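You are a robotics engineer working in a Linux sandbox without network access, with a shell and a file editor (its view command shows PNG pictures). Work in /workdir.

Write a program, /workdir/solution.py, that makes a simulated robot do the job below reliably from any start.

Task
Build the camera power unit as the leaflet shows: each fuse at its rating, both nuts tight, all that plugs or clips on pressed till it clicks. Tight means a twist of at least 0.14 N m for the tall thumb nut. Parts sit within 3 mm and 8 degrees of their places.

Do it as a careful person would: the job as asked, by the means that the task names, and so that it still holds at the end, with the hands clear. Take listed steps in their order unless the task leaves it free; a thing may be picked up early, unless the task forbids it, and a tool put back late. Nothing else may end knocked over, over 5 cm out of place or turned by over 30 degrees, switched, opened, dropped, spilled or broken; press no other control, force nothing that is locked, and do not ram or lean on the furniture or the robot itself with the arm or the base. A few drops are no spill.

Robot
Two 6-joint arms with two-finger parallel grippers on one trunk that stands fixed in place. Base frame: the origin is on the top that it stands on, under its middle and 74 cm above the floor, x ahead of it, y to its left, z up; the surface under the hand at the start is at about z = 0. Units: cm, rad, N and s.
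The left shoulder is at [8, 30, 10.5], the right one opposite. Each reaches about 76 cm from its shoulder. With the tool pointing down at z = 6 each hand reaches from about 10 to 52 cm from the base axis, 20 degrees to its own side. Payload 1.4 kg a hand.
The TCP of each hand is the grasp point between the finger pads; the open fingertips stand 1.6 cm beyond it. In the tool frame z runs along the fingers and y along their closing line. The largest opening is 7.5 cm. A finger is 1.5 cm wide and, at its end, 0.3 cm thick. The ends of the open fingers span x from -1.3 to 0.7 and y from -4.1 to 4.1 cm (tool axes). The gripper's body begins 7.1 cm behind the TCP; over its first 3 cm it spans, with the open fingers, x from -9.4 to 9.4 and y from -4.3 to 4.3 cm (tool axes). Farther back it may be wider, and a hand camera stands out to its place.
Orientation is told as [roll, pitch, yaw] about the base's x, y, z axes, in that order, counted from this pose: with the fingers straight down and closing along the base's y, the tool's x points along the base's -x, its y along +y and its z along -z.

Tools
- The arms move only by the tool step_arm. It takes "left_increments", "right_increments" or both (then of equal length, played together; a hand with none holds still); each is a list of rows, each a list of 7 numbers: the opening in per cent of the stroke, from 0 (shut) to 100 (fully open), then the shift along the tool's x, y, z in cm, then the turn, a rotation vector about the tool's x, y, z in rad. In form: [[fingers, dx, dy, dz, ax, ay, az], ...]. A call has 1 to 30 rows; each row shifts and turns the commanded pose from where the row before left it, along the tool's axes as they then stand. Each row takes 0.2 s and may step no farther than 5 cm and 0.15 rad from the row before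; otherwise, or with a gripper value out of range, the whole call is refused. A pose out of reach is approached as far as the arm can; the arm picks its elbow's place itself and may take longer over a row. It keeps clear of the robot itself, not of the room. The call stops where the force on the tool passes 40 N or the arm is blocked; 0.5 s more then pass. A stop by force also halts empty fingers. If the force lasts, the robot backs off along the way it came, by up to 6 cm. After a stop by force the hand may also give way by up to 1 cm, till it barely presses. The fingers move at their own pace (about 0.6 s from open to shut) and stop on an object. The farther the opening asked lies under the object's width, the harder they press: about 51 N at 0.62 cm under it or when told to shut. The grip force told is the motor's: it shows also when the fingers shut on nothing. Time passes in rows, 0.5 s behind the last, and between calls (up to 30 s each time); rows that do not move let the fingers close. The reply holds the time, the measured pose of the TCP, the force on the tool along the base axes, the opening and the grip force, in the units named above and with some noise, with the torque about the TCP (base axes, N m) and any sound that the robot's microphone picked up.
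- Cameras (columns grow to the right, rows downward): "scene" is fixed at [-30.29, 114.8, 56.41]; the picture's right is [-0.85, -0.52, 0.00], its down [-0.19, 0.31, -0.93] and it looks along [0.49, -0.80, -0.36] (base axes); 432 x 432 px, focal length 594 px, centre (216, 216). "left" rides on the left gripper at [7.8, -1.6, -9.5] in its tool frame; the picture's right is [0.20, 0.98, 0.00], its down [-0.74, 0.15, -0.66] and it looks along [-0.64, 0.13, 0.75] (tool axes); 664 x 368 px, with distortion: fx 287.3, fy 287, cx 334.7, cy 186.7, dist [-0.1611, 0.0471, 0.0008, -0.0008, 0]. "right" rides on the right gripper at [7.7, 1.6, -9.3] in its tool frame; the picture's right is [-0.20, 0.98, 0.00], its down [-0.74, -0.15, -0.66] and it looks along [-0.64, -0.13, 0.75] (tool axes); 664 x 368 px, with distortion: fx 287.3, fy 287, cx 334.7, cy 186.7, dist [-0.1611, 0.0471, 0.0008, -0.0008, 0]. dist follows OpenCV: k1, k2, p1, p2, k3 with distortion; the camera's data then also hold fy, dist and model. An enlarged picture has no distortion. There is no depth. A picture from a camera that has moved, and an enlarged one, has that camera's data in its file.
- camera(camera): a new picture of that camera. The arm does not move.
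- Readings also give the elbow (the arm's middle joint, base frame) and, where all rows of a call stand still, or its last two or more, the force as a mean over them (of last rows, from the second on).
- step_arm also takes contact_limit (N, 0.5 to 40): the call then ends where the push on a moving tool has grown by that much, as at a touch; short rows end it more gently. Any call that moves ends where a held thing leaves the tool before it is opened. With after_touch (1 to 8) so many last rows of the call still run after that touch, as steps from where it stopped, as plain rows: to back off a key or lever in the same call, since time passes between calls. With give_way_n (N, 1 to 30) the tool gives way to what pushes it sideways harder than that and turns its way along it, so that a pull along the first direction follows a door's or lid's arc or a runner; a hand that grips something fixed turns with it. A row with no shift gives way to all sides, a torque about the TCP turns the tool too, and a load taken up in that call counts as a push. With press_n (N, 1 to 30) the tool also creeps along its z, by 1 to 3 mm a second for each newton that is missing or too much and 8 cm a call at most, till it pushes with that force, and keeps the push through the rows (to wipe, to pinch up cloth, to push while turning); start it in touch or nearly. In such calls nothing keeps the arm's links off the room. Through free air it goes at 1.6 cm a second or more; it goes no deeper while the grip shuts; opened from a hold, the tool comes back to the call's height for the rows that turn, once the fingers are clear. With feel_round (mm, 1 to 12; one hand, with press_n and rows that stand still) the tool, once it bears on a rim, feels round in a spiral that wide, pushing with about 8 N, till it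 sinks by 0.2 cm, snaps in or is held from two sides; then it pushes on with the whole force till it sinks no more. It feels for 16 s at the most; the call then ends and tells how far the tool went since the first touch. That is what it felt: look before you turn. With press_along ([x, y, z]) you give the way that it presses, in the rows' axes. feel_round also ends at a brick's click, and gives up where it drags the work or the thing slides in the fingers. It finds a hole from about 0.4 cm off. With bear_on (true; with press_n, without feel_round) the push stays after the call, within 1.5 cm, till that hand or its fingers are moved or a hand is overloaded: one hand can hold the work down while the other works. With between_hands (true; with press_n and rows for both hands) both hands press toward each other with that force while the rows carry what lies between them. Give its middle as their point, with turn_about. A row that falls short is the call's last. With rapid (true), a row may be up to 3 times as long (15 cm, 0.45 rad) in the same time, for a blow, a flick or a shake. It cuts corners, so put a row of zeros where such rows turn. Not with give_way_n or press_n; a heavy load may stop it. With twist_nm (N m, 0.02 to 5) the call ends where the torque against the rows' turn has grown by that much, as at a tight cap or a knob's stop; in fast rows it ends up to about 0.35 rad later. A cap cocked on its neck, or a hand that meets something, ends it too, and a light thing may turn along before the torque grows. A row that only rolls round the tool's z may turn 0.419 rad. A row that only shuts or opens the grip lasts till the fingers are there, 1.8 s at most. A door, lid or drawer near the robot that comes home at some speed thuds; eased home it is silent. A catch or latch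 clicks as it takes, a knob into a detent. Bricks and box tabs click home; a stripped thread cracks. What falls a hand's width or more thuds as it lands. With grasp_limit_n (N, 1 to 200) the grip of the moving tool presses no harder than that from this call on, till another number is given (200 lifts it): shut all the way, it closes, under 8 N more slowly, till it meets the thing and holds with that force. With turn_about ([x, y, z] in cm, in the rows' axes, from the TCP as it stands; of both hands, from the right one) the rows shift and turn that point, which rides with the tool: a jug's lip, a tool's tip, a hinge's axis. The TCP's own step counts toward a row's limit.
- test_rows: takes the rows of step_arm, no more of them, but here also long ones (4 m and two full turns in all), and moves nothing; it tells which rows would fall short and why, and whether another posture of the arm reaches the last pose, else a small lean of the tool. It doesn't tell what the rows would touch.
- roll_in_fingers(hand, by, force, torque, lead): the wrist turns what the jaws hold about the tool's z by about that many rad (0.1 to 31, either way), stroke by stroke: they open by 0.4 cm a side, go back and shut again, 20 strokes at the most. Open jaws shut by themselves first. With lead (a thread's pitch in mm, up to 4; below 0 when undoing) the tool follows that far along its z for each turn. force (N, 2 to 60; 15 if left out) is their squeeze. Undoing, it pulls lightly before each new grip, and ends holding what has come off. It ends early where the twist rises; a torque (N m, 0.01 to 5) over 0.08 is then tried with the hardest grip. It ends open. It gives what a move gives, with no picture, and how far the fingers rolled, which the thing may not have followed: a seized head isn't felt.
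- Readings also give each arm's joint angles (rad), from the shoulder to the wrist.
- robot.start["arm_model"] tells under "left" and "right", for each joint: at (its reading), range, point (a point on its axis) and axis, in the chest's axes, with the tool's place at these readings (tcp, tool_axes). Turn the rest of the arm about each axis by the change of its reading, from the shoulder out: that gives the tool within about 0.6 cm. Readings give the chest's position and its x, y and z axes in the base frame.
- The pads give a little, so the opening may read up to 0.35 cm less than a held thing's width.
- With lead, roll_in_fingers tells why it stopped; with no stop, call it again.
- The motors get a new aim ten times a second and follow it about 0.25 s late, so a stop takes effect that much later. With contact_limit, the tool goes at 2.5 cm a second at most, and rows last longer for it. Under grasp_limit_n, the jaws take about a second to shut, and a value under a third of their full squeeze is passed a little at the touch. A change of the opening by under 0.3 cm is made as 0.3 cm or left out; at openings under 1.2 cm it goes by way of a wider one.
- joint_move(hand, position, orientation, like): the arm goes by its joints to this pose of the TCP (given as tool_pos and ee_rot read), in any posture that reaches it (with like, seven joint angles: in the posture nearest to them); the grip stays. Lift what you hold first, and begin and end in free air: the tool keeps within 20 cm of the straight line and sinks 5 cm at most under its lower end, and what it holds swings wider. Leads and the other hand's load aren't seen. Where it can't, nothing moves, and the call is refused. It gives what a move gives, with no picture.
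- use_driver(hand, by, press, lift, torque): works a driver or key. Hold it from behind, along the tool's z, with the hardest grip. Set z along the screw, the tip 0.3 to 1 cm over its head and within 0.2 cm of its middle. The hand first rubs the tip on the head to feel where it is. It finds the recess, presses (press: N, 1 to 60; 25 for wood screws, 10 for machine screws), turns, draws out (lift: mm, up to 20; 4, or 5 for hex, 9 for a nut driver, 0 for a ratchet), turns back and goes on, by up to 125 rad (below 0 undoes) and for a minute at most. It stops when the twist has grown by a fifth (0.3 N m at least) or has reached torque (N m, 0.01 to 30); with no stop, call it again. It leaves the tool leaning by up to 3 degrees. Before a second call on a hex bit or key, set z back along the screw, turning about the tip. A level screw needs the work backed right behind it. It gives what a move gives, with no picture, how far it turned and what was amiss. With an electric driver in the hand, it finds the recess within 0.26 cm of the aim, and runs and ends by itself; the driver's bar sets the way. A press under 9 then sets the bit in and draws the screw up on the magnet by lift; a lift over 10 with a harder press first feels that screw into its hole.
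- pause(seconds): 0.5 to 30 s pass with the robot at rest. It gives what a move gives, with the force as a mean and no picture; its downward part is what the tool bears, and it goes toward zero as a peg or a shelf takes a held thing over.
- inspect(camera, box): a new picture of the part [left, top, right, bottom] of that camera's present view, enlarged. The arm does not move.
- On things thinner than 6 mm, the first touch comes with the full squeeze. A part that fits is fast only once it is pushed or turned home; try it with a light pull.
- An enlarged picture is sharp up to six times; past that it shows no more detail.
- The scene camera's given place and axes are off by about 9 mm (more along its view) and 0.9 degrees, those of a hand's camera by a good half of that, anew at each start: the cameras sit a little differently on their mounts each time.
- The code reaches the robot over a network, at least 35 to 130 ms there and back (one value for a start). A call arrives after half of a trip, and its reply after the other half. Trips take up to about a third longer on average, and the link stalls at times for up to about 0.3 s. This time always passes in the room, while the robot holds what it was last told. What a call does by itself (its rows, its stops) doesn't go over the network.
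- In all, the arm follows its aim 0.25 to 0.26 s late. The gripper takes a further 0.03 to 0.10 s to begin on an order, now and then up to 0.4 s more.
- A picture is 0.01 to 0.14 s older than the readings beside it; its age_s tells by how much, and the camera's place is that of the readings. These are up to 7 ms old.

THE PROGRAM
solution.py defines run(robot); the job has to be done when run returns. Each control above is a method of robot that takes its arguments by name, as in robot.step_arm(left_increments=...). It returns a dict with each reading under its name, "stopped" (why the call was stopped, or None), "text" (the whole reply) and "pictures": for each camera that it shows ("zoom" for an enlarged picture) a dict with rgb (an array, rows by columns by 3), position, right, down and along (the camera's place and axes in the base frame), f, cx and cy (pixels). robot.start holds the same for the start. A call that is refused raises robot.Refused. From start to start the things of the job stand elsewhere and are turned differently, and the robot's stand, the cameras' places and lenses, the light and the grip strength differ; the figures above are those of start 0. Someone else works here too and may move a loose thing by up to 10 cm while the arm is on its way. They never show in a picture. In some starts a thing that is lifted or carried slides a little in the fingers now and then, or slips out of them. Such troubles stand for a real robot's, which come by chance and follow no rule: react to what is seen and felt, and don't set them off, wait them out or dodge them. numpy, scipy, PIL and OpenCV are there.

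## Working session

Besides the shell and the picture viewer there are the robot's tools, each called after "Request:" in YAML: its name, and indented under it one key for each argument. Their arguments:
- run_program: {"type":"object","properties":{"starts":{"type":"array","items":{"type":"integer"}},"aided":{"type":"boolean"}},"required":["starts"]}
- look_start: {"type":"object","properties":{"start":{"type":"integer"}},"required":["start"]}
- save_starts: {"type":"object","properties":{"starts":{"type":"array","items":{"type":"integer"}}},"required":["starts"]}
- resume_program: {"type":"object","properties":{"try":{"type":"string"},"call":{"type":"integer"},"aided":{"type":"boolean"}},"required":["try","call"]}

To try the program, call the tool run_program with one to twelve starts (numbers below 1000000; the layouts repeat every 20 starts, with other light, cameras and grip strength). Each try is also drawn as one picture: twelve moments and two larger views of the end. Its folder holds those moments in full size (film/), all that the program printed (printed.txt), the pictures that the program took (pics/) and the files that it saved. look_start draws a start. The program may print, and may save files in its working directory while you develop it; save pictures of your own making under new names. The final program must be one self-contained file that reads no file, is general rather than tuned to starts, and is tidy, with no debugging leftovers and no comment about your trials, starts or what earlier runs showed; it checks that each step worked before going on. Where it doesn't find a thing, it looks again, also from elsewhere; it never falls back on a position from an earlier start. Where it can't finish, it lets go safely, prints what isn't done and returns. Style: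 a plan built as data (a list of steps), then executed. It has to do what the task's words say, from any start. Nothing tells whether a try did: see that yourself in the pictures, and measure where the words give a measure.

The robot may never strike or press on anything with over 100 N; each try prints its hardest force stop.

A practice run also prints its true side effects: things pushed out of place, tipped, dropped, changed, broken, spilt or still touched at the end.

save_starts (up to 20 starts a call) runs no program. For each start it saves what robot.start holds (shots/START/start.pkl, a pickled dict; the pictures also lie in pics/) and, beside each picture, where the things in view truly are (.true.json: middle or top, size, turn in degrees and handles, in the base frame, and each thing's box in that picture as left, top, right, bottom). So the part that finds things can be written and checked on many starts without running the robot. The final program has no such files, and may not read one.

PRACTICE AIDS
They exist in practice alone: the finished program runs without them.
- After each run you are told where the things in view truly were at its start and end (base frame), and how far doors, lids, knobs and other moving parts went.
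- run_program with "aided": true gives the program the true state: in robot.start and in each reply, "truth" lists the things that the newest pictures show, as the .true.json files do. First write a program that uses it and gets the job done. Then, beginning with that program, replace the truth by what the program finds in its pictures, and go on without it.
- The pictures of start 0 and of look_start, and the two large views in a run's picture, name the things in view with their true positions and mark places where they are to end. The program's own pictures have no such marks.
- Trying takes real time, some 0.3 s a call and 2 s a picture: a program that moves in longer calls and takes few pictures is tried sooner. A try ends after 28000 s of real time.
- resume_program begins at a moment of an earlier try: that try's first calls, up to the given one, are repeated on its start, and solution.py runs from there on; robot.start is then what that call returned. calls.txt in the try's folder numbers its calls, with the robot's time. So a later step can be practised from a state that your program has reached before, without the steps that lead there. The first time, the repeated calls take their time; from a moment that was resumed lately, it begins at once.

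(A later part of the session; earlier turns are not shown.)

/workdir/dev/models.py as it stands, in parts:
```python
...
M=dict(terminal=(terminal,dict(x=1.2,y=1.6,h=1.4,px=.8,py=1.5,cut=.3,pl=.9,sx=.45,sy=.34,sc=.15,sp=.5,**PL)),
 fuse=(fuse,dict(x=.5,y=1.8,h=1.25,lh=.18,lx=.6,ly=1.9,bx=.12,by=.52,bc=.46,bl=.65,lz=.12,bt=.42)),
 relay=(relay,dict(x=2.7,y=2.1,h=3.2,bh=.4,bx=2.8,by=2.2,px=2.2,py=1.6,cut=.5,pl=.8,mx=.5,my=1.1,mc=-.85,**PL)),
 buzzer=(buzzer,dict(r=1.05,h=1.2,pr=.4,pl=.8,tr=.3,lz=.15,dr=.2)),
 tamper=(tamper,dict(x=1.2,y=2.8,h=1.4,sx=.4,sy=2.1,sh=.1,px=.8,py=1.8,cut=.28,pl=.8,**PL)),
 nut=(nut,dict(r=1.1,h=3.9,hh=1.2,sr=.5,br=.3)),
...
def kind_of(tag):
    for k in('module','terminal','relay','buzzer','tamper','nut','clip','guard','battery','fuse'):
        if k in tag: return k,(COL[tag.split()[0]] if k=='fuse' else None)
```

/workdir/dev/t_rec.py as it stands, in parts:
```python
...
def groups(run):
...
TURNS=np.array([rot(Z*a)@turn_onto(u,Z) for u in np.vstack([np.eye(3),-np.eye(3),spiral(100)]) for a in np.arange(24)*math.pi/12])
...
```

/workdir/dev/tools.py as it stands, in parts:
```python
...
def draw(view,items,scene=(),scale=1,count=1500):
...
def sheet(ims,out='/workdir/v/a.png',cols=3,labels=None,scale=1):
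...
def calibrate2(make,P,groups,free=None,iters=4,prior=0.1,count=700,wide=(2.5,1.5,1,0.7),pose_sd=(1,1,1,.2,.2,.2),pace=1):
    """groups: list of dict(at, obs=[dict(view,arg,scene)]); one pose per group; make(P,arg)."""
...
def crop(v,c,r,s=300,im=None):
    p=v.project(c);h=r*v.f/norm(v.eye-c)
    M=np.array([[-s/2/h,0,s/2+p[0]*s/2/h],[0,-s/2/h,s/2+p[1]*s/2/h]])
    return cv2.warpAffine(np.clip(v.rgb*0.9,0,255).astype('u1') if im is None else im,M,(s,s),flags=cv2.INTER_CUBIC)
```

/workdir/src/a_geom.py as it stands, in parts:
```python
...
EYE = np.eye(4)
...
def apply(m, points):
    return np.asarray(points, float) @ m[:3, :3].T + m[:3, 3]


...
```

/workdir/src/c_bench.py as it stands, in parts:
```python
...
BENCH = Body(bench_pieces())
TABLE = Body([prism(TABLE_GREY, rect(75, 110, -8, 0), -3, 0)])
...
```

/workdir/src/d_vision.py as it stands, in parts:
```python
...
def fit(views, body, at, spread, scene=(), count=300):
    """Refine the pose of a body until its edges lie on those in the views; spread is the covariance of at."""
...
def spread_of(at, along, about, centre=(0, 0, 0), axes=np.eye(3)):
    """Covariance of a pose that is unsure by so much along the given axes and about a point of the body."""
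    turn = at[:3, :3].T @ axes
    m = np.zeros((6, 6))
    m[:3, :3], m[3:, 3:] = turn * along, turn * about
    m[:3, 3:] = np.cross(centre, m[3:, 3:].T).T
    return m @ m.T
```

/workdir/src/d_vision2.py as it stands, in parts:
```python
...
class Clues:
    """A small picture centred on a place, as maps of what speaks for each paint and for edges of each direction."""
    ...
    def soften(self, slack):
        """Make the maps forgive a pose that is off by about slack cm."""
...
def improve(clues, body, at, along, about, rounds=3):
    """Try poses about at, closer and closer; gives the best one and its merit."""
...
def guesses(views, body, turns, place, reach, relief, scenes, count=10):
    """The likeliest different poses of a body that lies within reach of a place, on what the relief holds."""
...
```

View /workdir/v/r12_0.png

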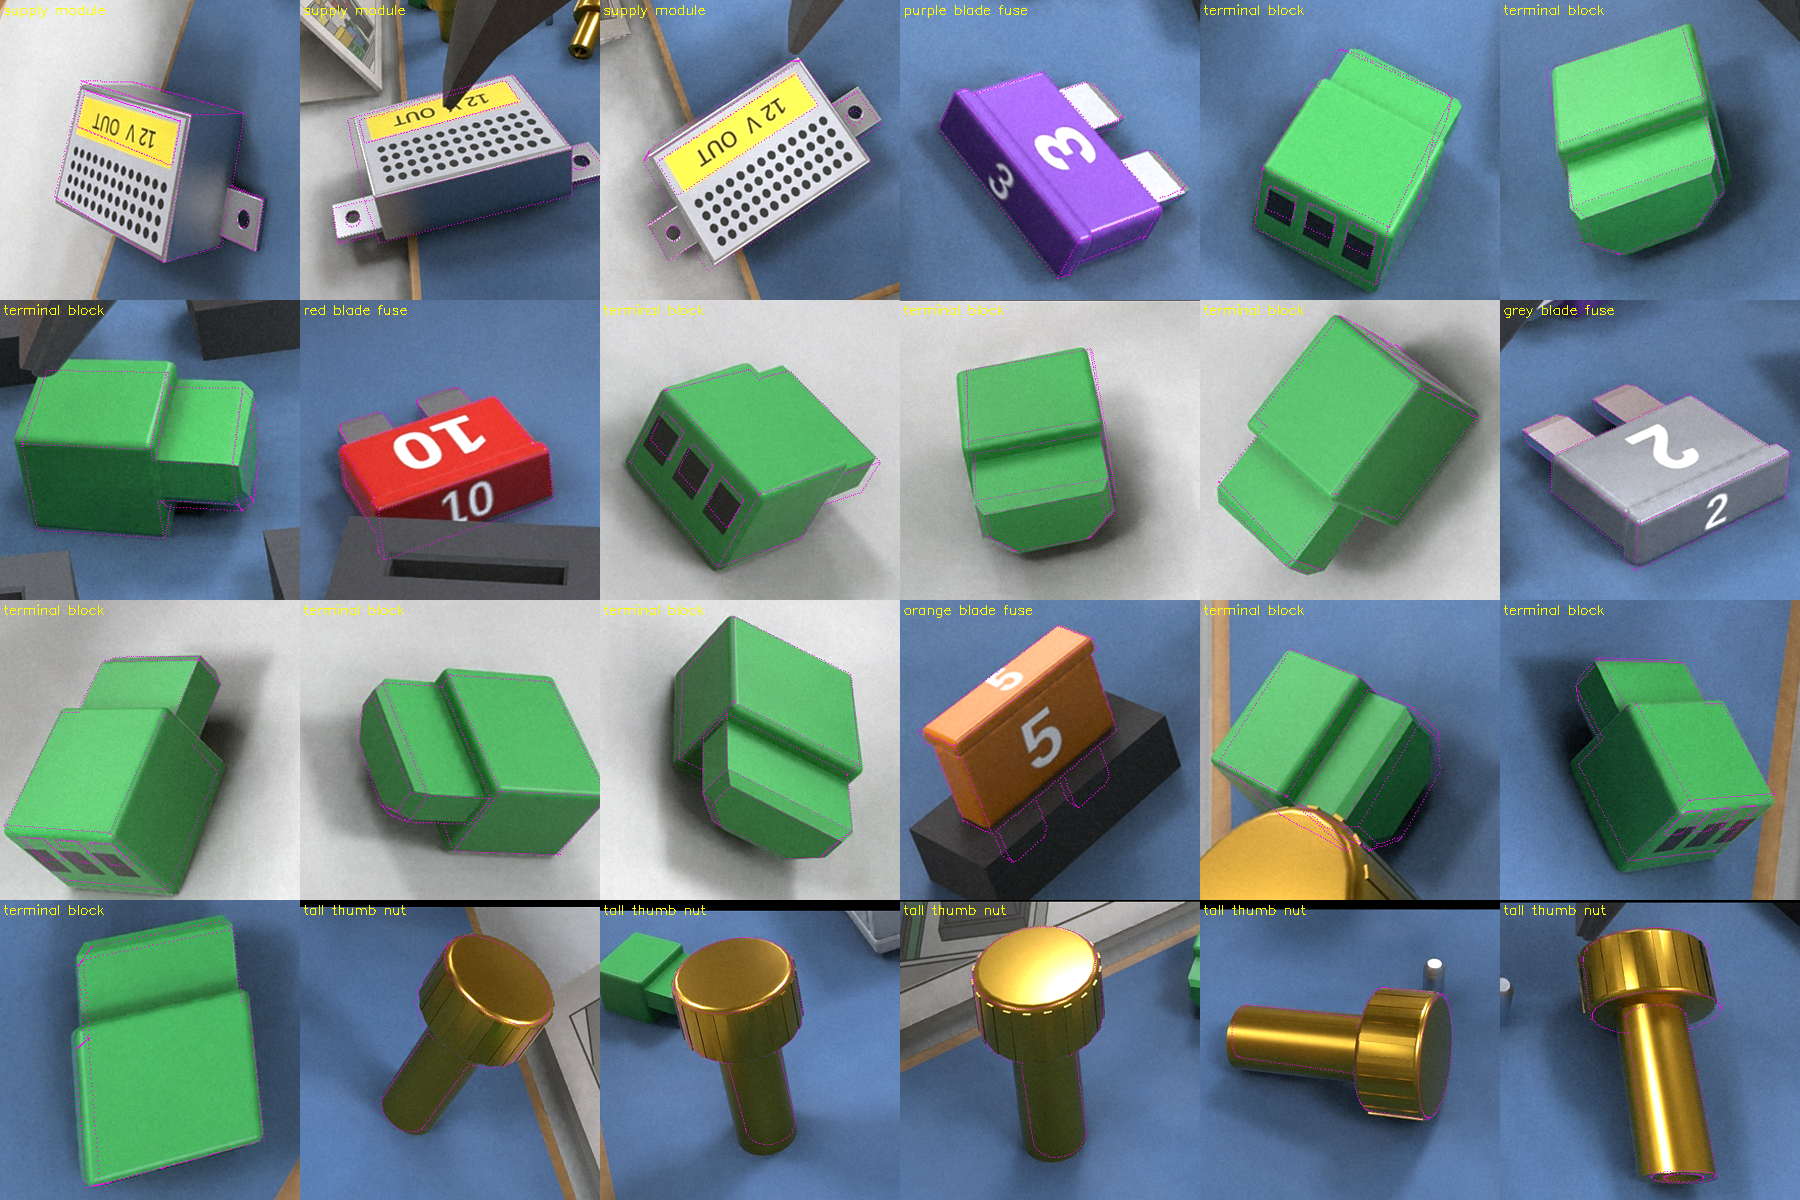

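View /workdir/v/r12_1.png

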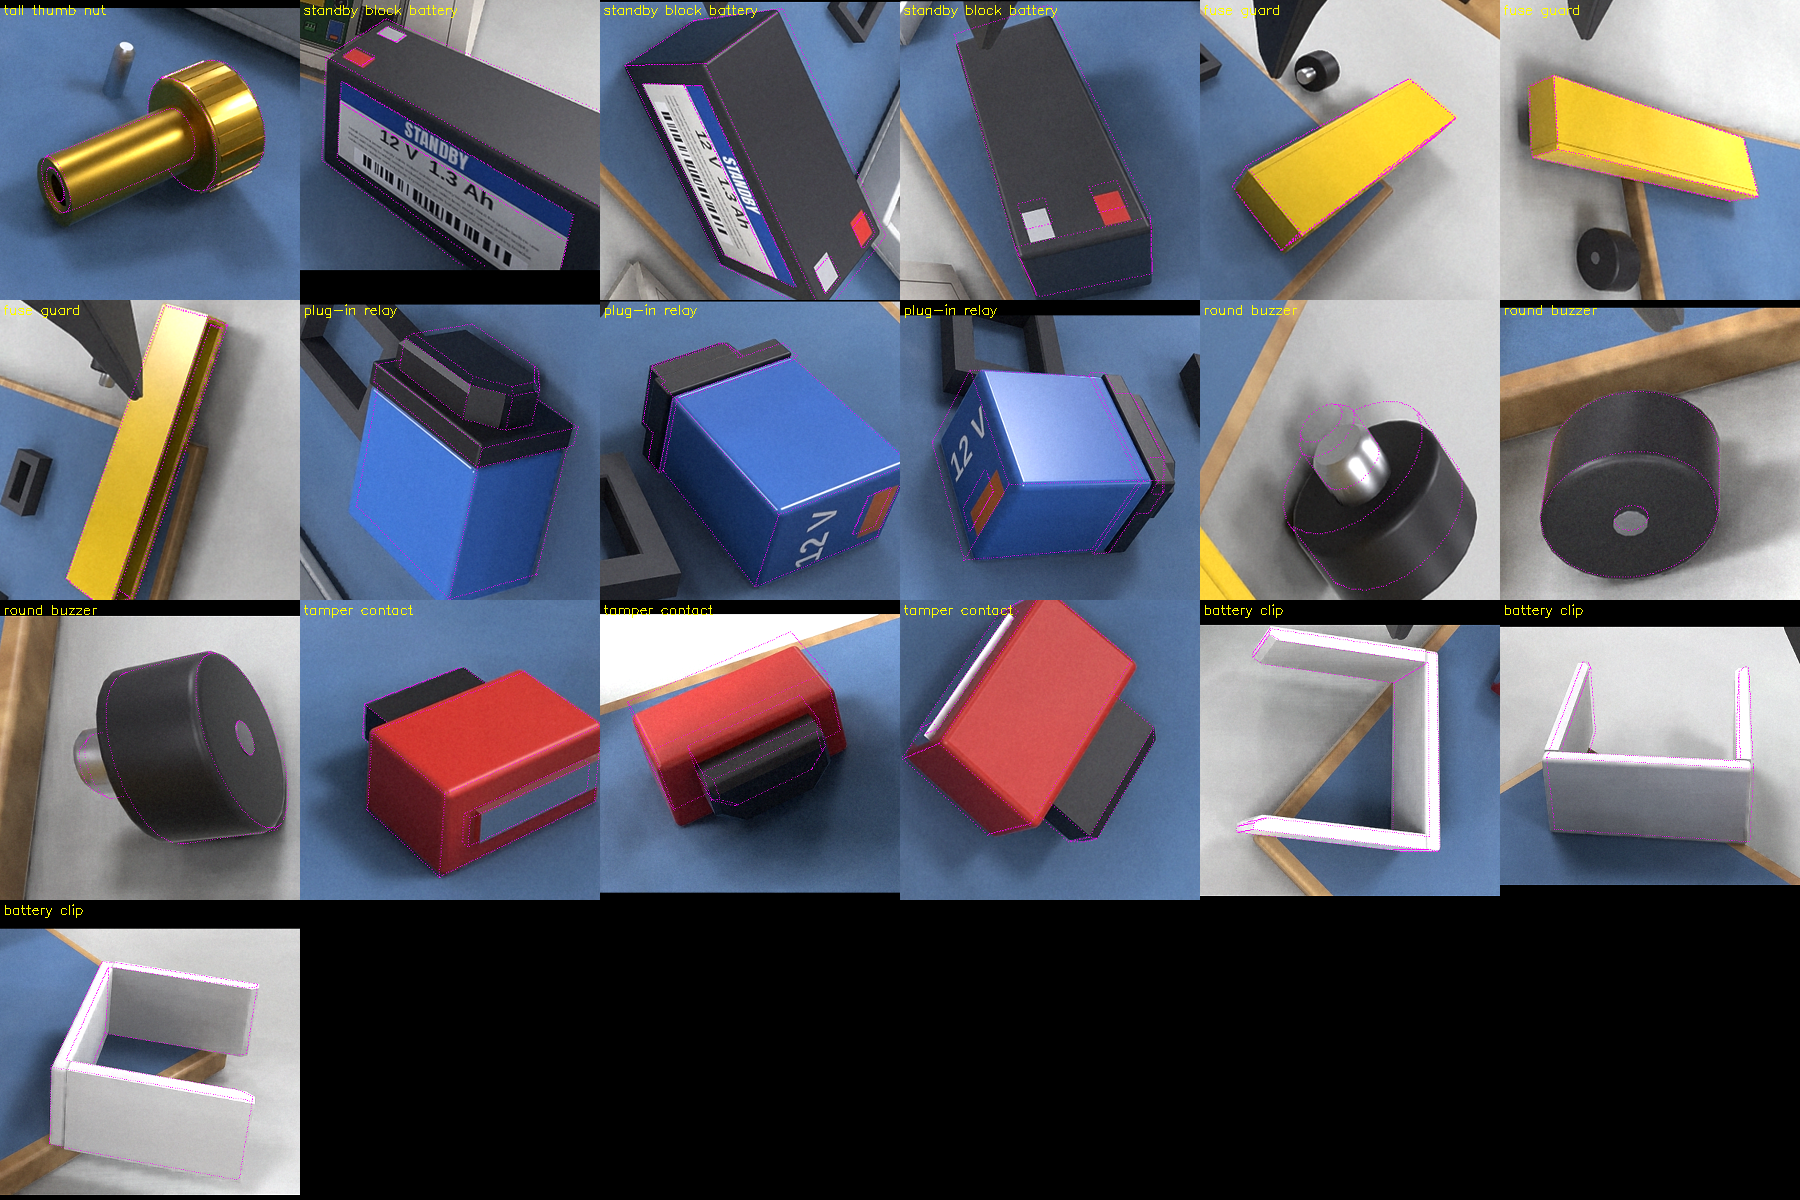

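```bash
cd /workdir/dev && cat > cal_parts.py <<'E'
from t_rec import *
FIX=dict(terminal=['y'],fuse=['ly'],relay=['bx'],buzzer=['r'],tamper=['y'],nut=['h'],clip=['y'],guard=['y'],battery=['x'],module=['hy'])
if not os.path.exists('obs.pkl'):
    O={}
    for run in (12,11):
        multi=pickle.load(open('poses12.pkl','rb')) if run==12 else {}
        for (tag,c),vs in groups(run).items():
            k,a=kind_of(tag);body=M[k][0](M[k][1],a)
            sc=[[(BENCH,EYE),(TABLE,EYE),*v.own] for v in vs]
            at=multi.get((tag,c))
            if at is None: at=guesses(vs,body,TURNS,np.array(c),0.8+0.1*body.radius,relief,sc)[0][0]
            for v,s in zip(vs,sc):
                cl=Clues(v,body,apply(at,body.middle),0.6,s);b=at
                for sl in (0.12,0.06,0.03):
                    cl.soften(sl*(1+body.radius/4));b,m=improve([cl],body,b,sl*2,0.04,4)
                f=fit([v],body,b,spread_of(b,0.1,0.03,body.middle),v.own)
                print(run,tag,round(m,2),round(f.support,2),apply(f.at,body.middle)-c)
                O.setdefault(k,[]).append(dict(view=v,at=f.at,arg=a,scene=v.own,tag=tag))
    pickle.dump(O,open('obs.pkl','wb'))
O=pickle.load(open('obs.pkl','rb'));out={k:M[k][1] for k in M};ims=[]
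for k in (sys.argv[1:] or M):
    make,P=M[k];print(k)
    G=[dict(at=o['at'],obs=[o]) for o in O[k]]
    for pace,wide in ((2,(6,4,2.5,1.5)),(1,(3,2,1.5,1))):
        P=calibrate2(make,P,G,[x for x in P if x not in FIX[k]],iters=4,prior=0.1,count=400,wide=wide,pace=pace)
    out[k]=P
    for g,o in zip(G,O[k]): o['at']=g['at']
    for o in O[k][:6]:
        b=make(P,o['arg']);ims.append(crop(o['view'],apply(o['at'],b.middle),b.radius*1.05,300,draw(o['view'],[(b,o['at'])])[::-1,::-1]))
json.dump(out,open('parts.json','w'));pickle.dump(O,open('obs.pkl','wb'))
for j in range(0,len(ims),30): sheet(ims[j:j+30],f'/workdir/v/c{j//30}.png',6)
E
rm -f ../v/*.png obs.pkl parts.json; python3 cal_parts.py
```

```text
12 supply module 1.17 0.46 [ 0.245  0.584 -0.137]
12 supply module 1.46 0.5 [-0.121 -0.323 -0.405]
12 supply module 1.76 0.45 [-0.208  0.363 -0.849]
12 purple blade fuse 1.49 0.28 [-0.29  -0.025 -0.103]
12 terminal block 1.83 0.32 [-0.153  0.202  0.188]
12 terminal block 1.68 0.22 [-0.018  0.178 -0.079]
12 terminal block 1.79 0.26 [-0.178  0.1    0.236]
12 red blade fuse 1.51 0.26 [-0.292  0.16   0.154]
12 terminal block 1.69 0.37 [-0.084  0.041  0.026]
12 terminal block 1.66 0.28 [-0.11   0.067 -0.102]
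12 terminal block 1.75 0.24 [-0.237 -0.028 -0.096]
12 grey blade fuse 1.62 0.33 [ 0.008  0.255 -0.305]
12 terminal block 1.57 0.24 [-0.215 -0.158  0.194]
12 terminal block 1.77 0.23 [-0.241 -0.228 -0.128]
12 terminal block 1.56 0.27 [-0.112  0.059  0.126]
12 orange blade fuse 1.46 0.24 [-0.008  0.209  0.191]
12 terminal block 1.36 0.14 [ 0.481 -0.643 -0.465]
12 terminal block 1.74 0.28 [ 0.008 -0.28   0.241]
12 terminal block 1.91 0.31 [0.067 0.112 0.093]
12 tall thumb nut 1.7 0.21 [ 0.119  0.163 -0.003]
12 tall thumb nut 1.69 0.18 [0.055 0.152 0.034]
12 tall thumb nut 1.13 0.18 [ 0.126  0.091 -0.094]
12 tall thumb nut 1.59 0.14 [0.126 0.277 0.192]
12 tall thumb nut 1.7 0.16 [-0.075  0.094 -0.059]
12 tall thumb nut 1.46 0.18 [ 0.012 -0.016 -0.02 ]
12 standby block battery 1.39 0.38 [ 0.642 -0.285 -0.214]
12 standby block battery 1.59 0.36 [-0.153 -0.045 -0.213]
12 standby block battery 1.39 0.44 [ 0.178 -0.187 -0.241]
12 fuse guard 2.06 0.45 [-0.185 -0.444  0.005]
12 fuse guard 1.92 0.46 [-0.166  0.023  0.126]
12 fuse guard 1.71 0.23 [-0.364 -0.214  0.598]
12 plug-in relay 1.4 0.24 [-0.203 -0.077  0.071]
12 plug-in relay 1.18 0.24 [-0.079 -0.051  0.074]
12 plug-in relay 1.2 0.26 [-0.43  -0.227  0.213]
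12 round buzzer 1.54 0.24 [-0.26  -0.55   0.138]
12 round buzzer 1.81 0.3 [-0.174 -0.262  0.062]
12 round buzzer 1.33 0.2 [-0.266 -0.237  0.221]
12 tamper contact 1.6 0.21 [ 0.156 -0.158  0.037]
12 tamper contact 1.41 0.23 [-0.021 -0.215 -0.009]
12 tamper contact 1.2 0.25 [-0.063 -0.296  0.096]
12 battery clip 1.1 0.35 [ 0.143 -0.48   0.005]
12 battery clip 1.09 0.36 [ 0.016 -0.202  0.061]
12 battery clip 1.25 0.31 [ 0.42   0.036 -0.399]
11 supply module 1.18 0.49 [ 1.337 -0.485 -0.358]
11 supply module 1.48 0.39 [ 0.244 -1.055 -0.592]
11 supply module 1.16 0.32 [ 0.193 -0.038 -0.17 ]
11 purple blade fuse 1.25 0.22 [ 0.067  0.408 -0.178]
11 purple blade fuse 1.0 0.15 [ 0.242  0.172 -0.037]
11 terminal block 1.37 0.29 [ 0.063 -0.121 -0.213]
11 terminal block 1.68 0.26 [-0.035  0.1   -0.168]
11 terminal block 1.41 0.25 [0.068 0.58  0.04 ]
11 red blade fuse 1.52 0.21 [ 0.448  0.453 -0.473]
11 red blade fuse 1.59 0.22 [ 0.323 -0.108 -0.31 ]
11 terminal block 1.35 0.22 [0.021 0.674 0.117]
11 terminal block 1.88 0.26 [-0.053  0.22  -0.065]
11 terminal block 1.64 0.29 [ 0.159  0.369 -0.101]
11 grey blade fuse 1.64 0.46 [ 0.488  0.134 -0.478]
11 grey blade fuse 1.62 0.31 [-0.099 -0.045 -0.597]
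11 terminal block 1.4 0.29 [0.091 0.446 0.128]
11 terminal block 1.93 0.27 [0.023 0.497 0.101]
11 terminal block 1.67 0.36 [0.211 0.423 0.058]
11 orange blade fuse 1.02 0.19 [ 0.507  0.315 -0.284]
11 orange blade fuse 1.66 0.3 [-0.003  0.514 -0.257]
11 terminal block 1.86 0.22 [ 0.293  0.135 -0.207]
11 terminal block 1.79 0.34 [ 0.36  -0.582 -0.077]
11 terminal block 1.52 0.23 [ 0.166 -0.384  0.142]
11 tall thumb nut 1.49 0.19 [ 0.208 -0.727  0.015]
11 tall thumb nut 1.75 0.16 [ 0.126 -0.233 -0.205]
11 tall thumb nut 1.34 0.18 [ 0.355 -0.382 -0.249]
11 tall thumb nut 1.28 0.16 [ 0.183 -0.103 -0.107]
11 tall thumb nut 1.56 0.12 [ 0.636  0.067 -0.509]
11 tall thumb nut 1.4 0.17 [ 1.191 -0.514 -0.603]
11 standby block battery 1.58 0.37 [ 0.424  0.269 -0.383]
11 standby block battery 1.61 0.37 [ 0.197 -0.454 -0.208]
11 standby block battery 1.16 0.34 [ 0.524 -0.331 -0.197]
11 fuse guard 1.7 0.4 [ 0.129 -0.624 -0.327]
11 fuse guard 2.04 0.54 [ 0.048 -0.057 -0.024]
11 fuse guard 1.95 0.54 [ 0.065 -0.403 -0.003]
11 plug-in relay 1.4 0.27 [ 0.069 -0.203  0.015]
11 plug-in relay 1.2 0.22 [0.019 0.061 0.1  ]
11 plug-in relay 1.1 0.19 [-0.052 -0.218  0.222]
11 round buzzer 1.49 0.28 [ 0.096 -0.092  0.051]
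11 round buzzer 1.53 0.27 [-0.004 -0.392 -0.042]
11 round buzzer 1.43 0.3 [ 0.133 -0.165 -0.03 ]
11 tamper contact 1.02 0.1 [ 0.151 -0.323  0.293]
11 tamper contact 1.52 0.18 [ 0.32  -0.038 -0.204]
11 tamper contact 1.01 0.14 [ 0.02  -0.225  0.165]
11 battery clip 0.97 0.28 [ 0.404 -0.19  -0.281]
11 battery clip 1.17 0.37 [ 0.114 -0.173 -0.052]
11 battery clip 1.29 0.32 [ 0.04  -0.5   -0.035]
terminal
rms 0.423 support [0.47 0.37 0.37 0.52 0.45 0.34 0.29 0.44 0.45 0.32 0.37 0.43 0.47 0.39 0.39 0.33 0.33 0.4  0.36 0.35 0.4  0.32 0.46 0.27]
x=1.212(2)  h=1.465(2)  px=0.774(2)  py=1.469(2)  cut=0.304(3)  pl=0.776(1)  sx=0.483(3)  sy=0.328(2)  sc=0.082(2)  sp=0.491(1)  lead=0.083(1)  lz=0.117(1)
rms 0.417 support [0.47 0.38 0.37 0.52 0.45 0.35 0.29 0.43 0.45 0.32 0.37 0.45 0.47 0.39 0.4  0.33 0.33 0.4  0.36 0.35 0.4  0.32 0.46 0.28]
x=1.209(2)  h=1.466(2)  px=0.773(2)  py=1.468(2)  cut=0.303(3)  pl=0.776(1)  sx=0.483(3)  sy=0.328(2)  sc=0.081(2)  sp=0.490(1)  lead=0.083(1)  lz=0.117(1)
fuse
rms 0.449 support [0.42 0.29 0.42 0.28 0.28 0.19 0.25 0.32 0.46 0.47 0.23 0.33]
x=0.475(4)  y=1.850(3)  h=1.242(6)  lh=0.175(7)  lx=0.562(3)  bx=0.009(5)  by=0.527(3)  bc=0.470(1)  bl=0.678(4)  lz=0.124(27)  bt=0.527(4)
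rms 0.443 support [0.42 0.29 0.41 0.28 0.27 0.18 0.25 0.34 0.5  0.47 0.23 0.32]
x=0.476(4)  y=1.853(3)  h=1.245(6)  lh=0.193(4)  lx=0.562(3)  bx=0.006(4)  by=0.528(3)  bc=0.470(1)  bl=0.680(4)  lz=0.134(37)  bt=0.528(4)
relay
rms 0.415 support [0.43 0.31 0.34 0.44 0.38 0.38]
x=2.746(6)  y=2.070(6)  h=3.408(8)  bh=0.495(4)  by=2.143(7)  px=2.219(6)  py=1.628(7)  cut=0.416(5)  pl=0.601(3)  mx=0.504(6)  my=1.212(12)  mc=-0.913(5)  lead=0.093(4)  lz=0.117(3)
rms 0.428 support [0.42 0.32 0.38 0.44 0.38 0.4 ]
x=2.744(6)  y=2.075(6)  h=3.411(8)  bh=0.499(3)  by=2.143(8)  px=2.220(6)  py=1.625(7)  cut=0.415(5)  pl=0.601(3)  mx=0.504(6)  my=1.218(12)  mc=-0.914(5)  lead=0.093(4)  lz=0.117(4)
buzzer
rms 0.476 support [0.3  0.37 0.29 0.33 0.4  0.36]
h=1.302(3)  pr=0.395(3)  pl=0.726(6)  tr=0.317(5)  lz=0.076(8)  dr=0.204(2)
rms 0.469 support [0.3  0.37 0.3  0.33 0.4  0.37]
h=1.304(3)  pr=0.397(3)  pl=0.725(6)  tr=0.318(6)  lz=0.084(8)  dr=0.205(2)
tamper
rms 0.403 support [0.28 0.24 0.33 0.19 0.26 0.18]
x=1.198(4)  h=1.502(3)  sx=0.421(7)  sy=1.857(14)  sh=0.109(2)  px=0.793(6)  py=1.828(4)  cut=0.296(8)  pl=0.715(3)  lead=0.089(3)  lz=0.120(3)
rms 0.402 support [0.28 0.24 0.33 0.19 0.26 0.18]
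x=1.197(4)  h=1.503(3)  sx=0.417(7)  sy=1.820(13)  sh=0.111(2)  px=0.789(6)  py=1.829(4)  cut=0.287(8)  pl=0.716(3)  lead=0.088(3)  lz=0.120(3)
nut
rms 0.505 support [0.21 0.18 0.19 0.16 0.17 0.14 0.17 0.19 0.16 0.16 0.11 0.2 ]
r=1.080(2)  hh=1.158(3)  sr=0.552(2)  br=0.359(8)
rms 0.513 support [0.21 0.17 0.2  0.18 0.17 0.18 0.17 0.19 0.18 0.18 0.11 0.19]
r=1.050(3)  hh=1.151(3)  sr=0.512(2)  br=0.325(8)
clip
rms 0.251 support [0.57 0.54 0.59 0.55 0.54 0.6 ]
x=2.354(6)  t=0.424(3)  lx=2.404(6)  lt=0.361(2)  lc=2.384(3)  l=4.300(6)  lz=0.221(13)  lead=0.126(4)
rms 0.248 support [0.57 0.54 0.59 0.55 0.54 0.6 ]
x=2.354(6)  t=0.424(3)  lx=2.404(6)  lt=0.361(2)  lc=2.385(3)  l=4.299(6)  lz=0.220(13)  lead=0.125(4)
guard
rms 0.257 support [0.46 0.51 0.27 0.34 0.57 0.56]
x=1.471(8)  h=2.877(16)  ix=0.916(71)  iy=12.460(65)
rms 0.255 support [0.46 0.51 0.27 0.33 0.57 0.55]
x=1.469(8)  h=2.872(16)  ix=0.865(68)  iy=12.428(63)
battery
rms 0.405 support [0.55 0.52 0.46 0.5  0.58 0.42]
y=4.265(8)  h=5.170(13)  s=0.897(12)  sx=3.906(9)  sy=1.246(8)  lx=8.087(11)  lz0=0.868(11)  lz1=3.584(12)  lz2=4.451(14)
rms 0.404 support [0.55 0.52 0.46 0.5  0.58 0.42]
y=4.265(8)  h=5.173(13)  s=0.884(12)  sx=3.901(9)  sy=1.240(8)  lx=8.089(11)  lz0=0.871(11)  lz1=3.587(12)  lz2=4.455(14)
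module
rms 0.356 support [0.56 0.54 0.58 0.56 0.51 0.55]
x=4.948(16)  y=7.954(22)  h=2.556(16)  lx=1.637(8)  ly=6.847(23)  lc=-1.363(6)  tx=1.807(13)  te=5.978(18)  tc=1.173(9)  th=0.022(15)  hr=0.307(9)  hx=1.163(14)
rms 0.337 support [0.56 0.59 0.62 0.56 0.51 0.54]
x=4.906(13)  y=7.880(18)  h=2.535(15)  lx=1.600(7)  ly=6.763(20)  lc=-1.364(6)  tx=1.771(12)  te=5.946(15)  tc=1.139(8)  th=0.008(14)  hr=0.309(8)  hx=1.130(13)
```

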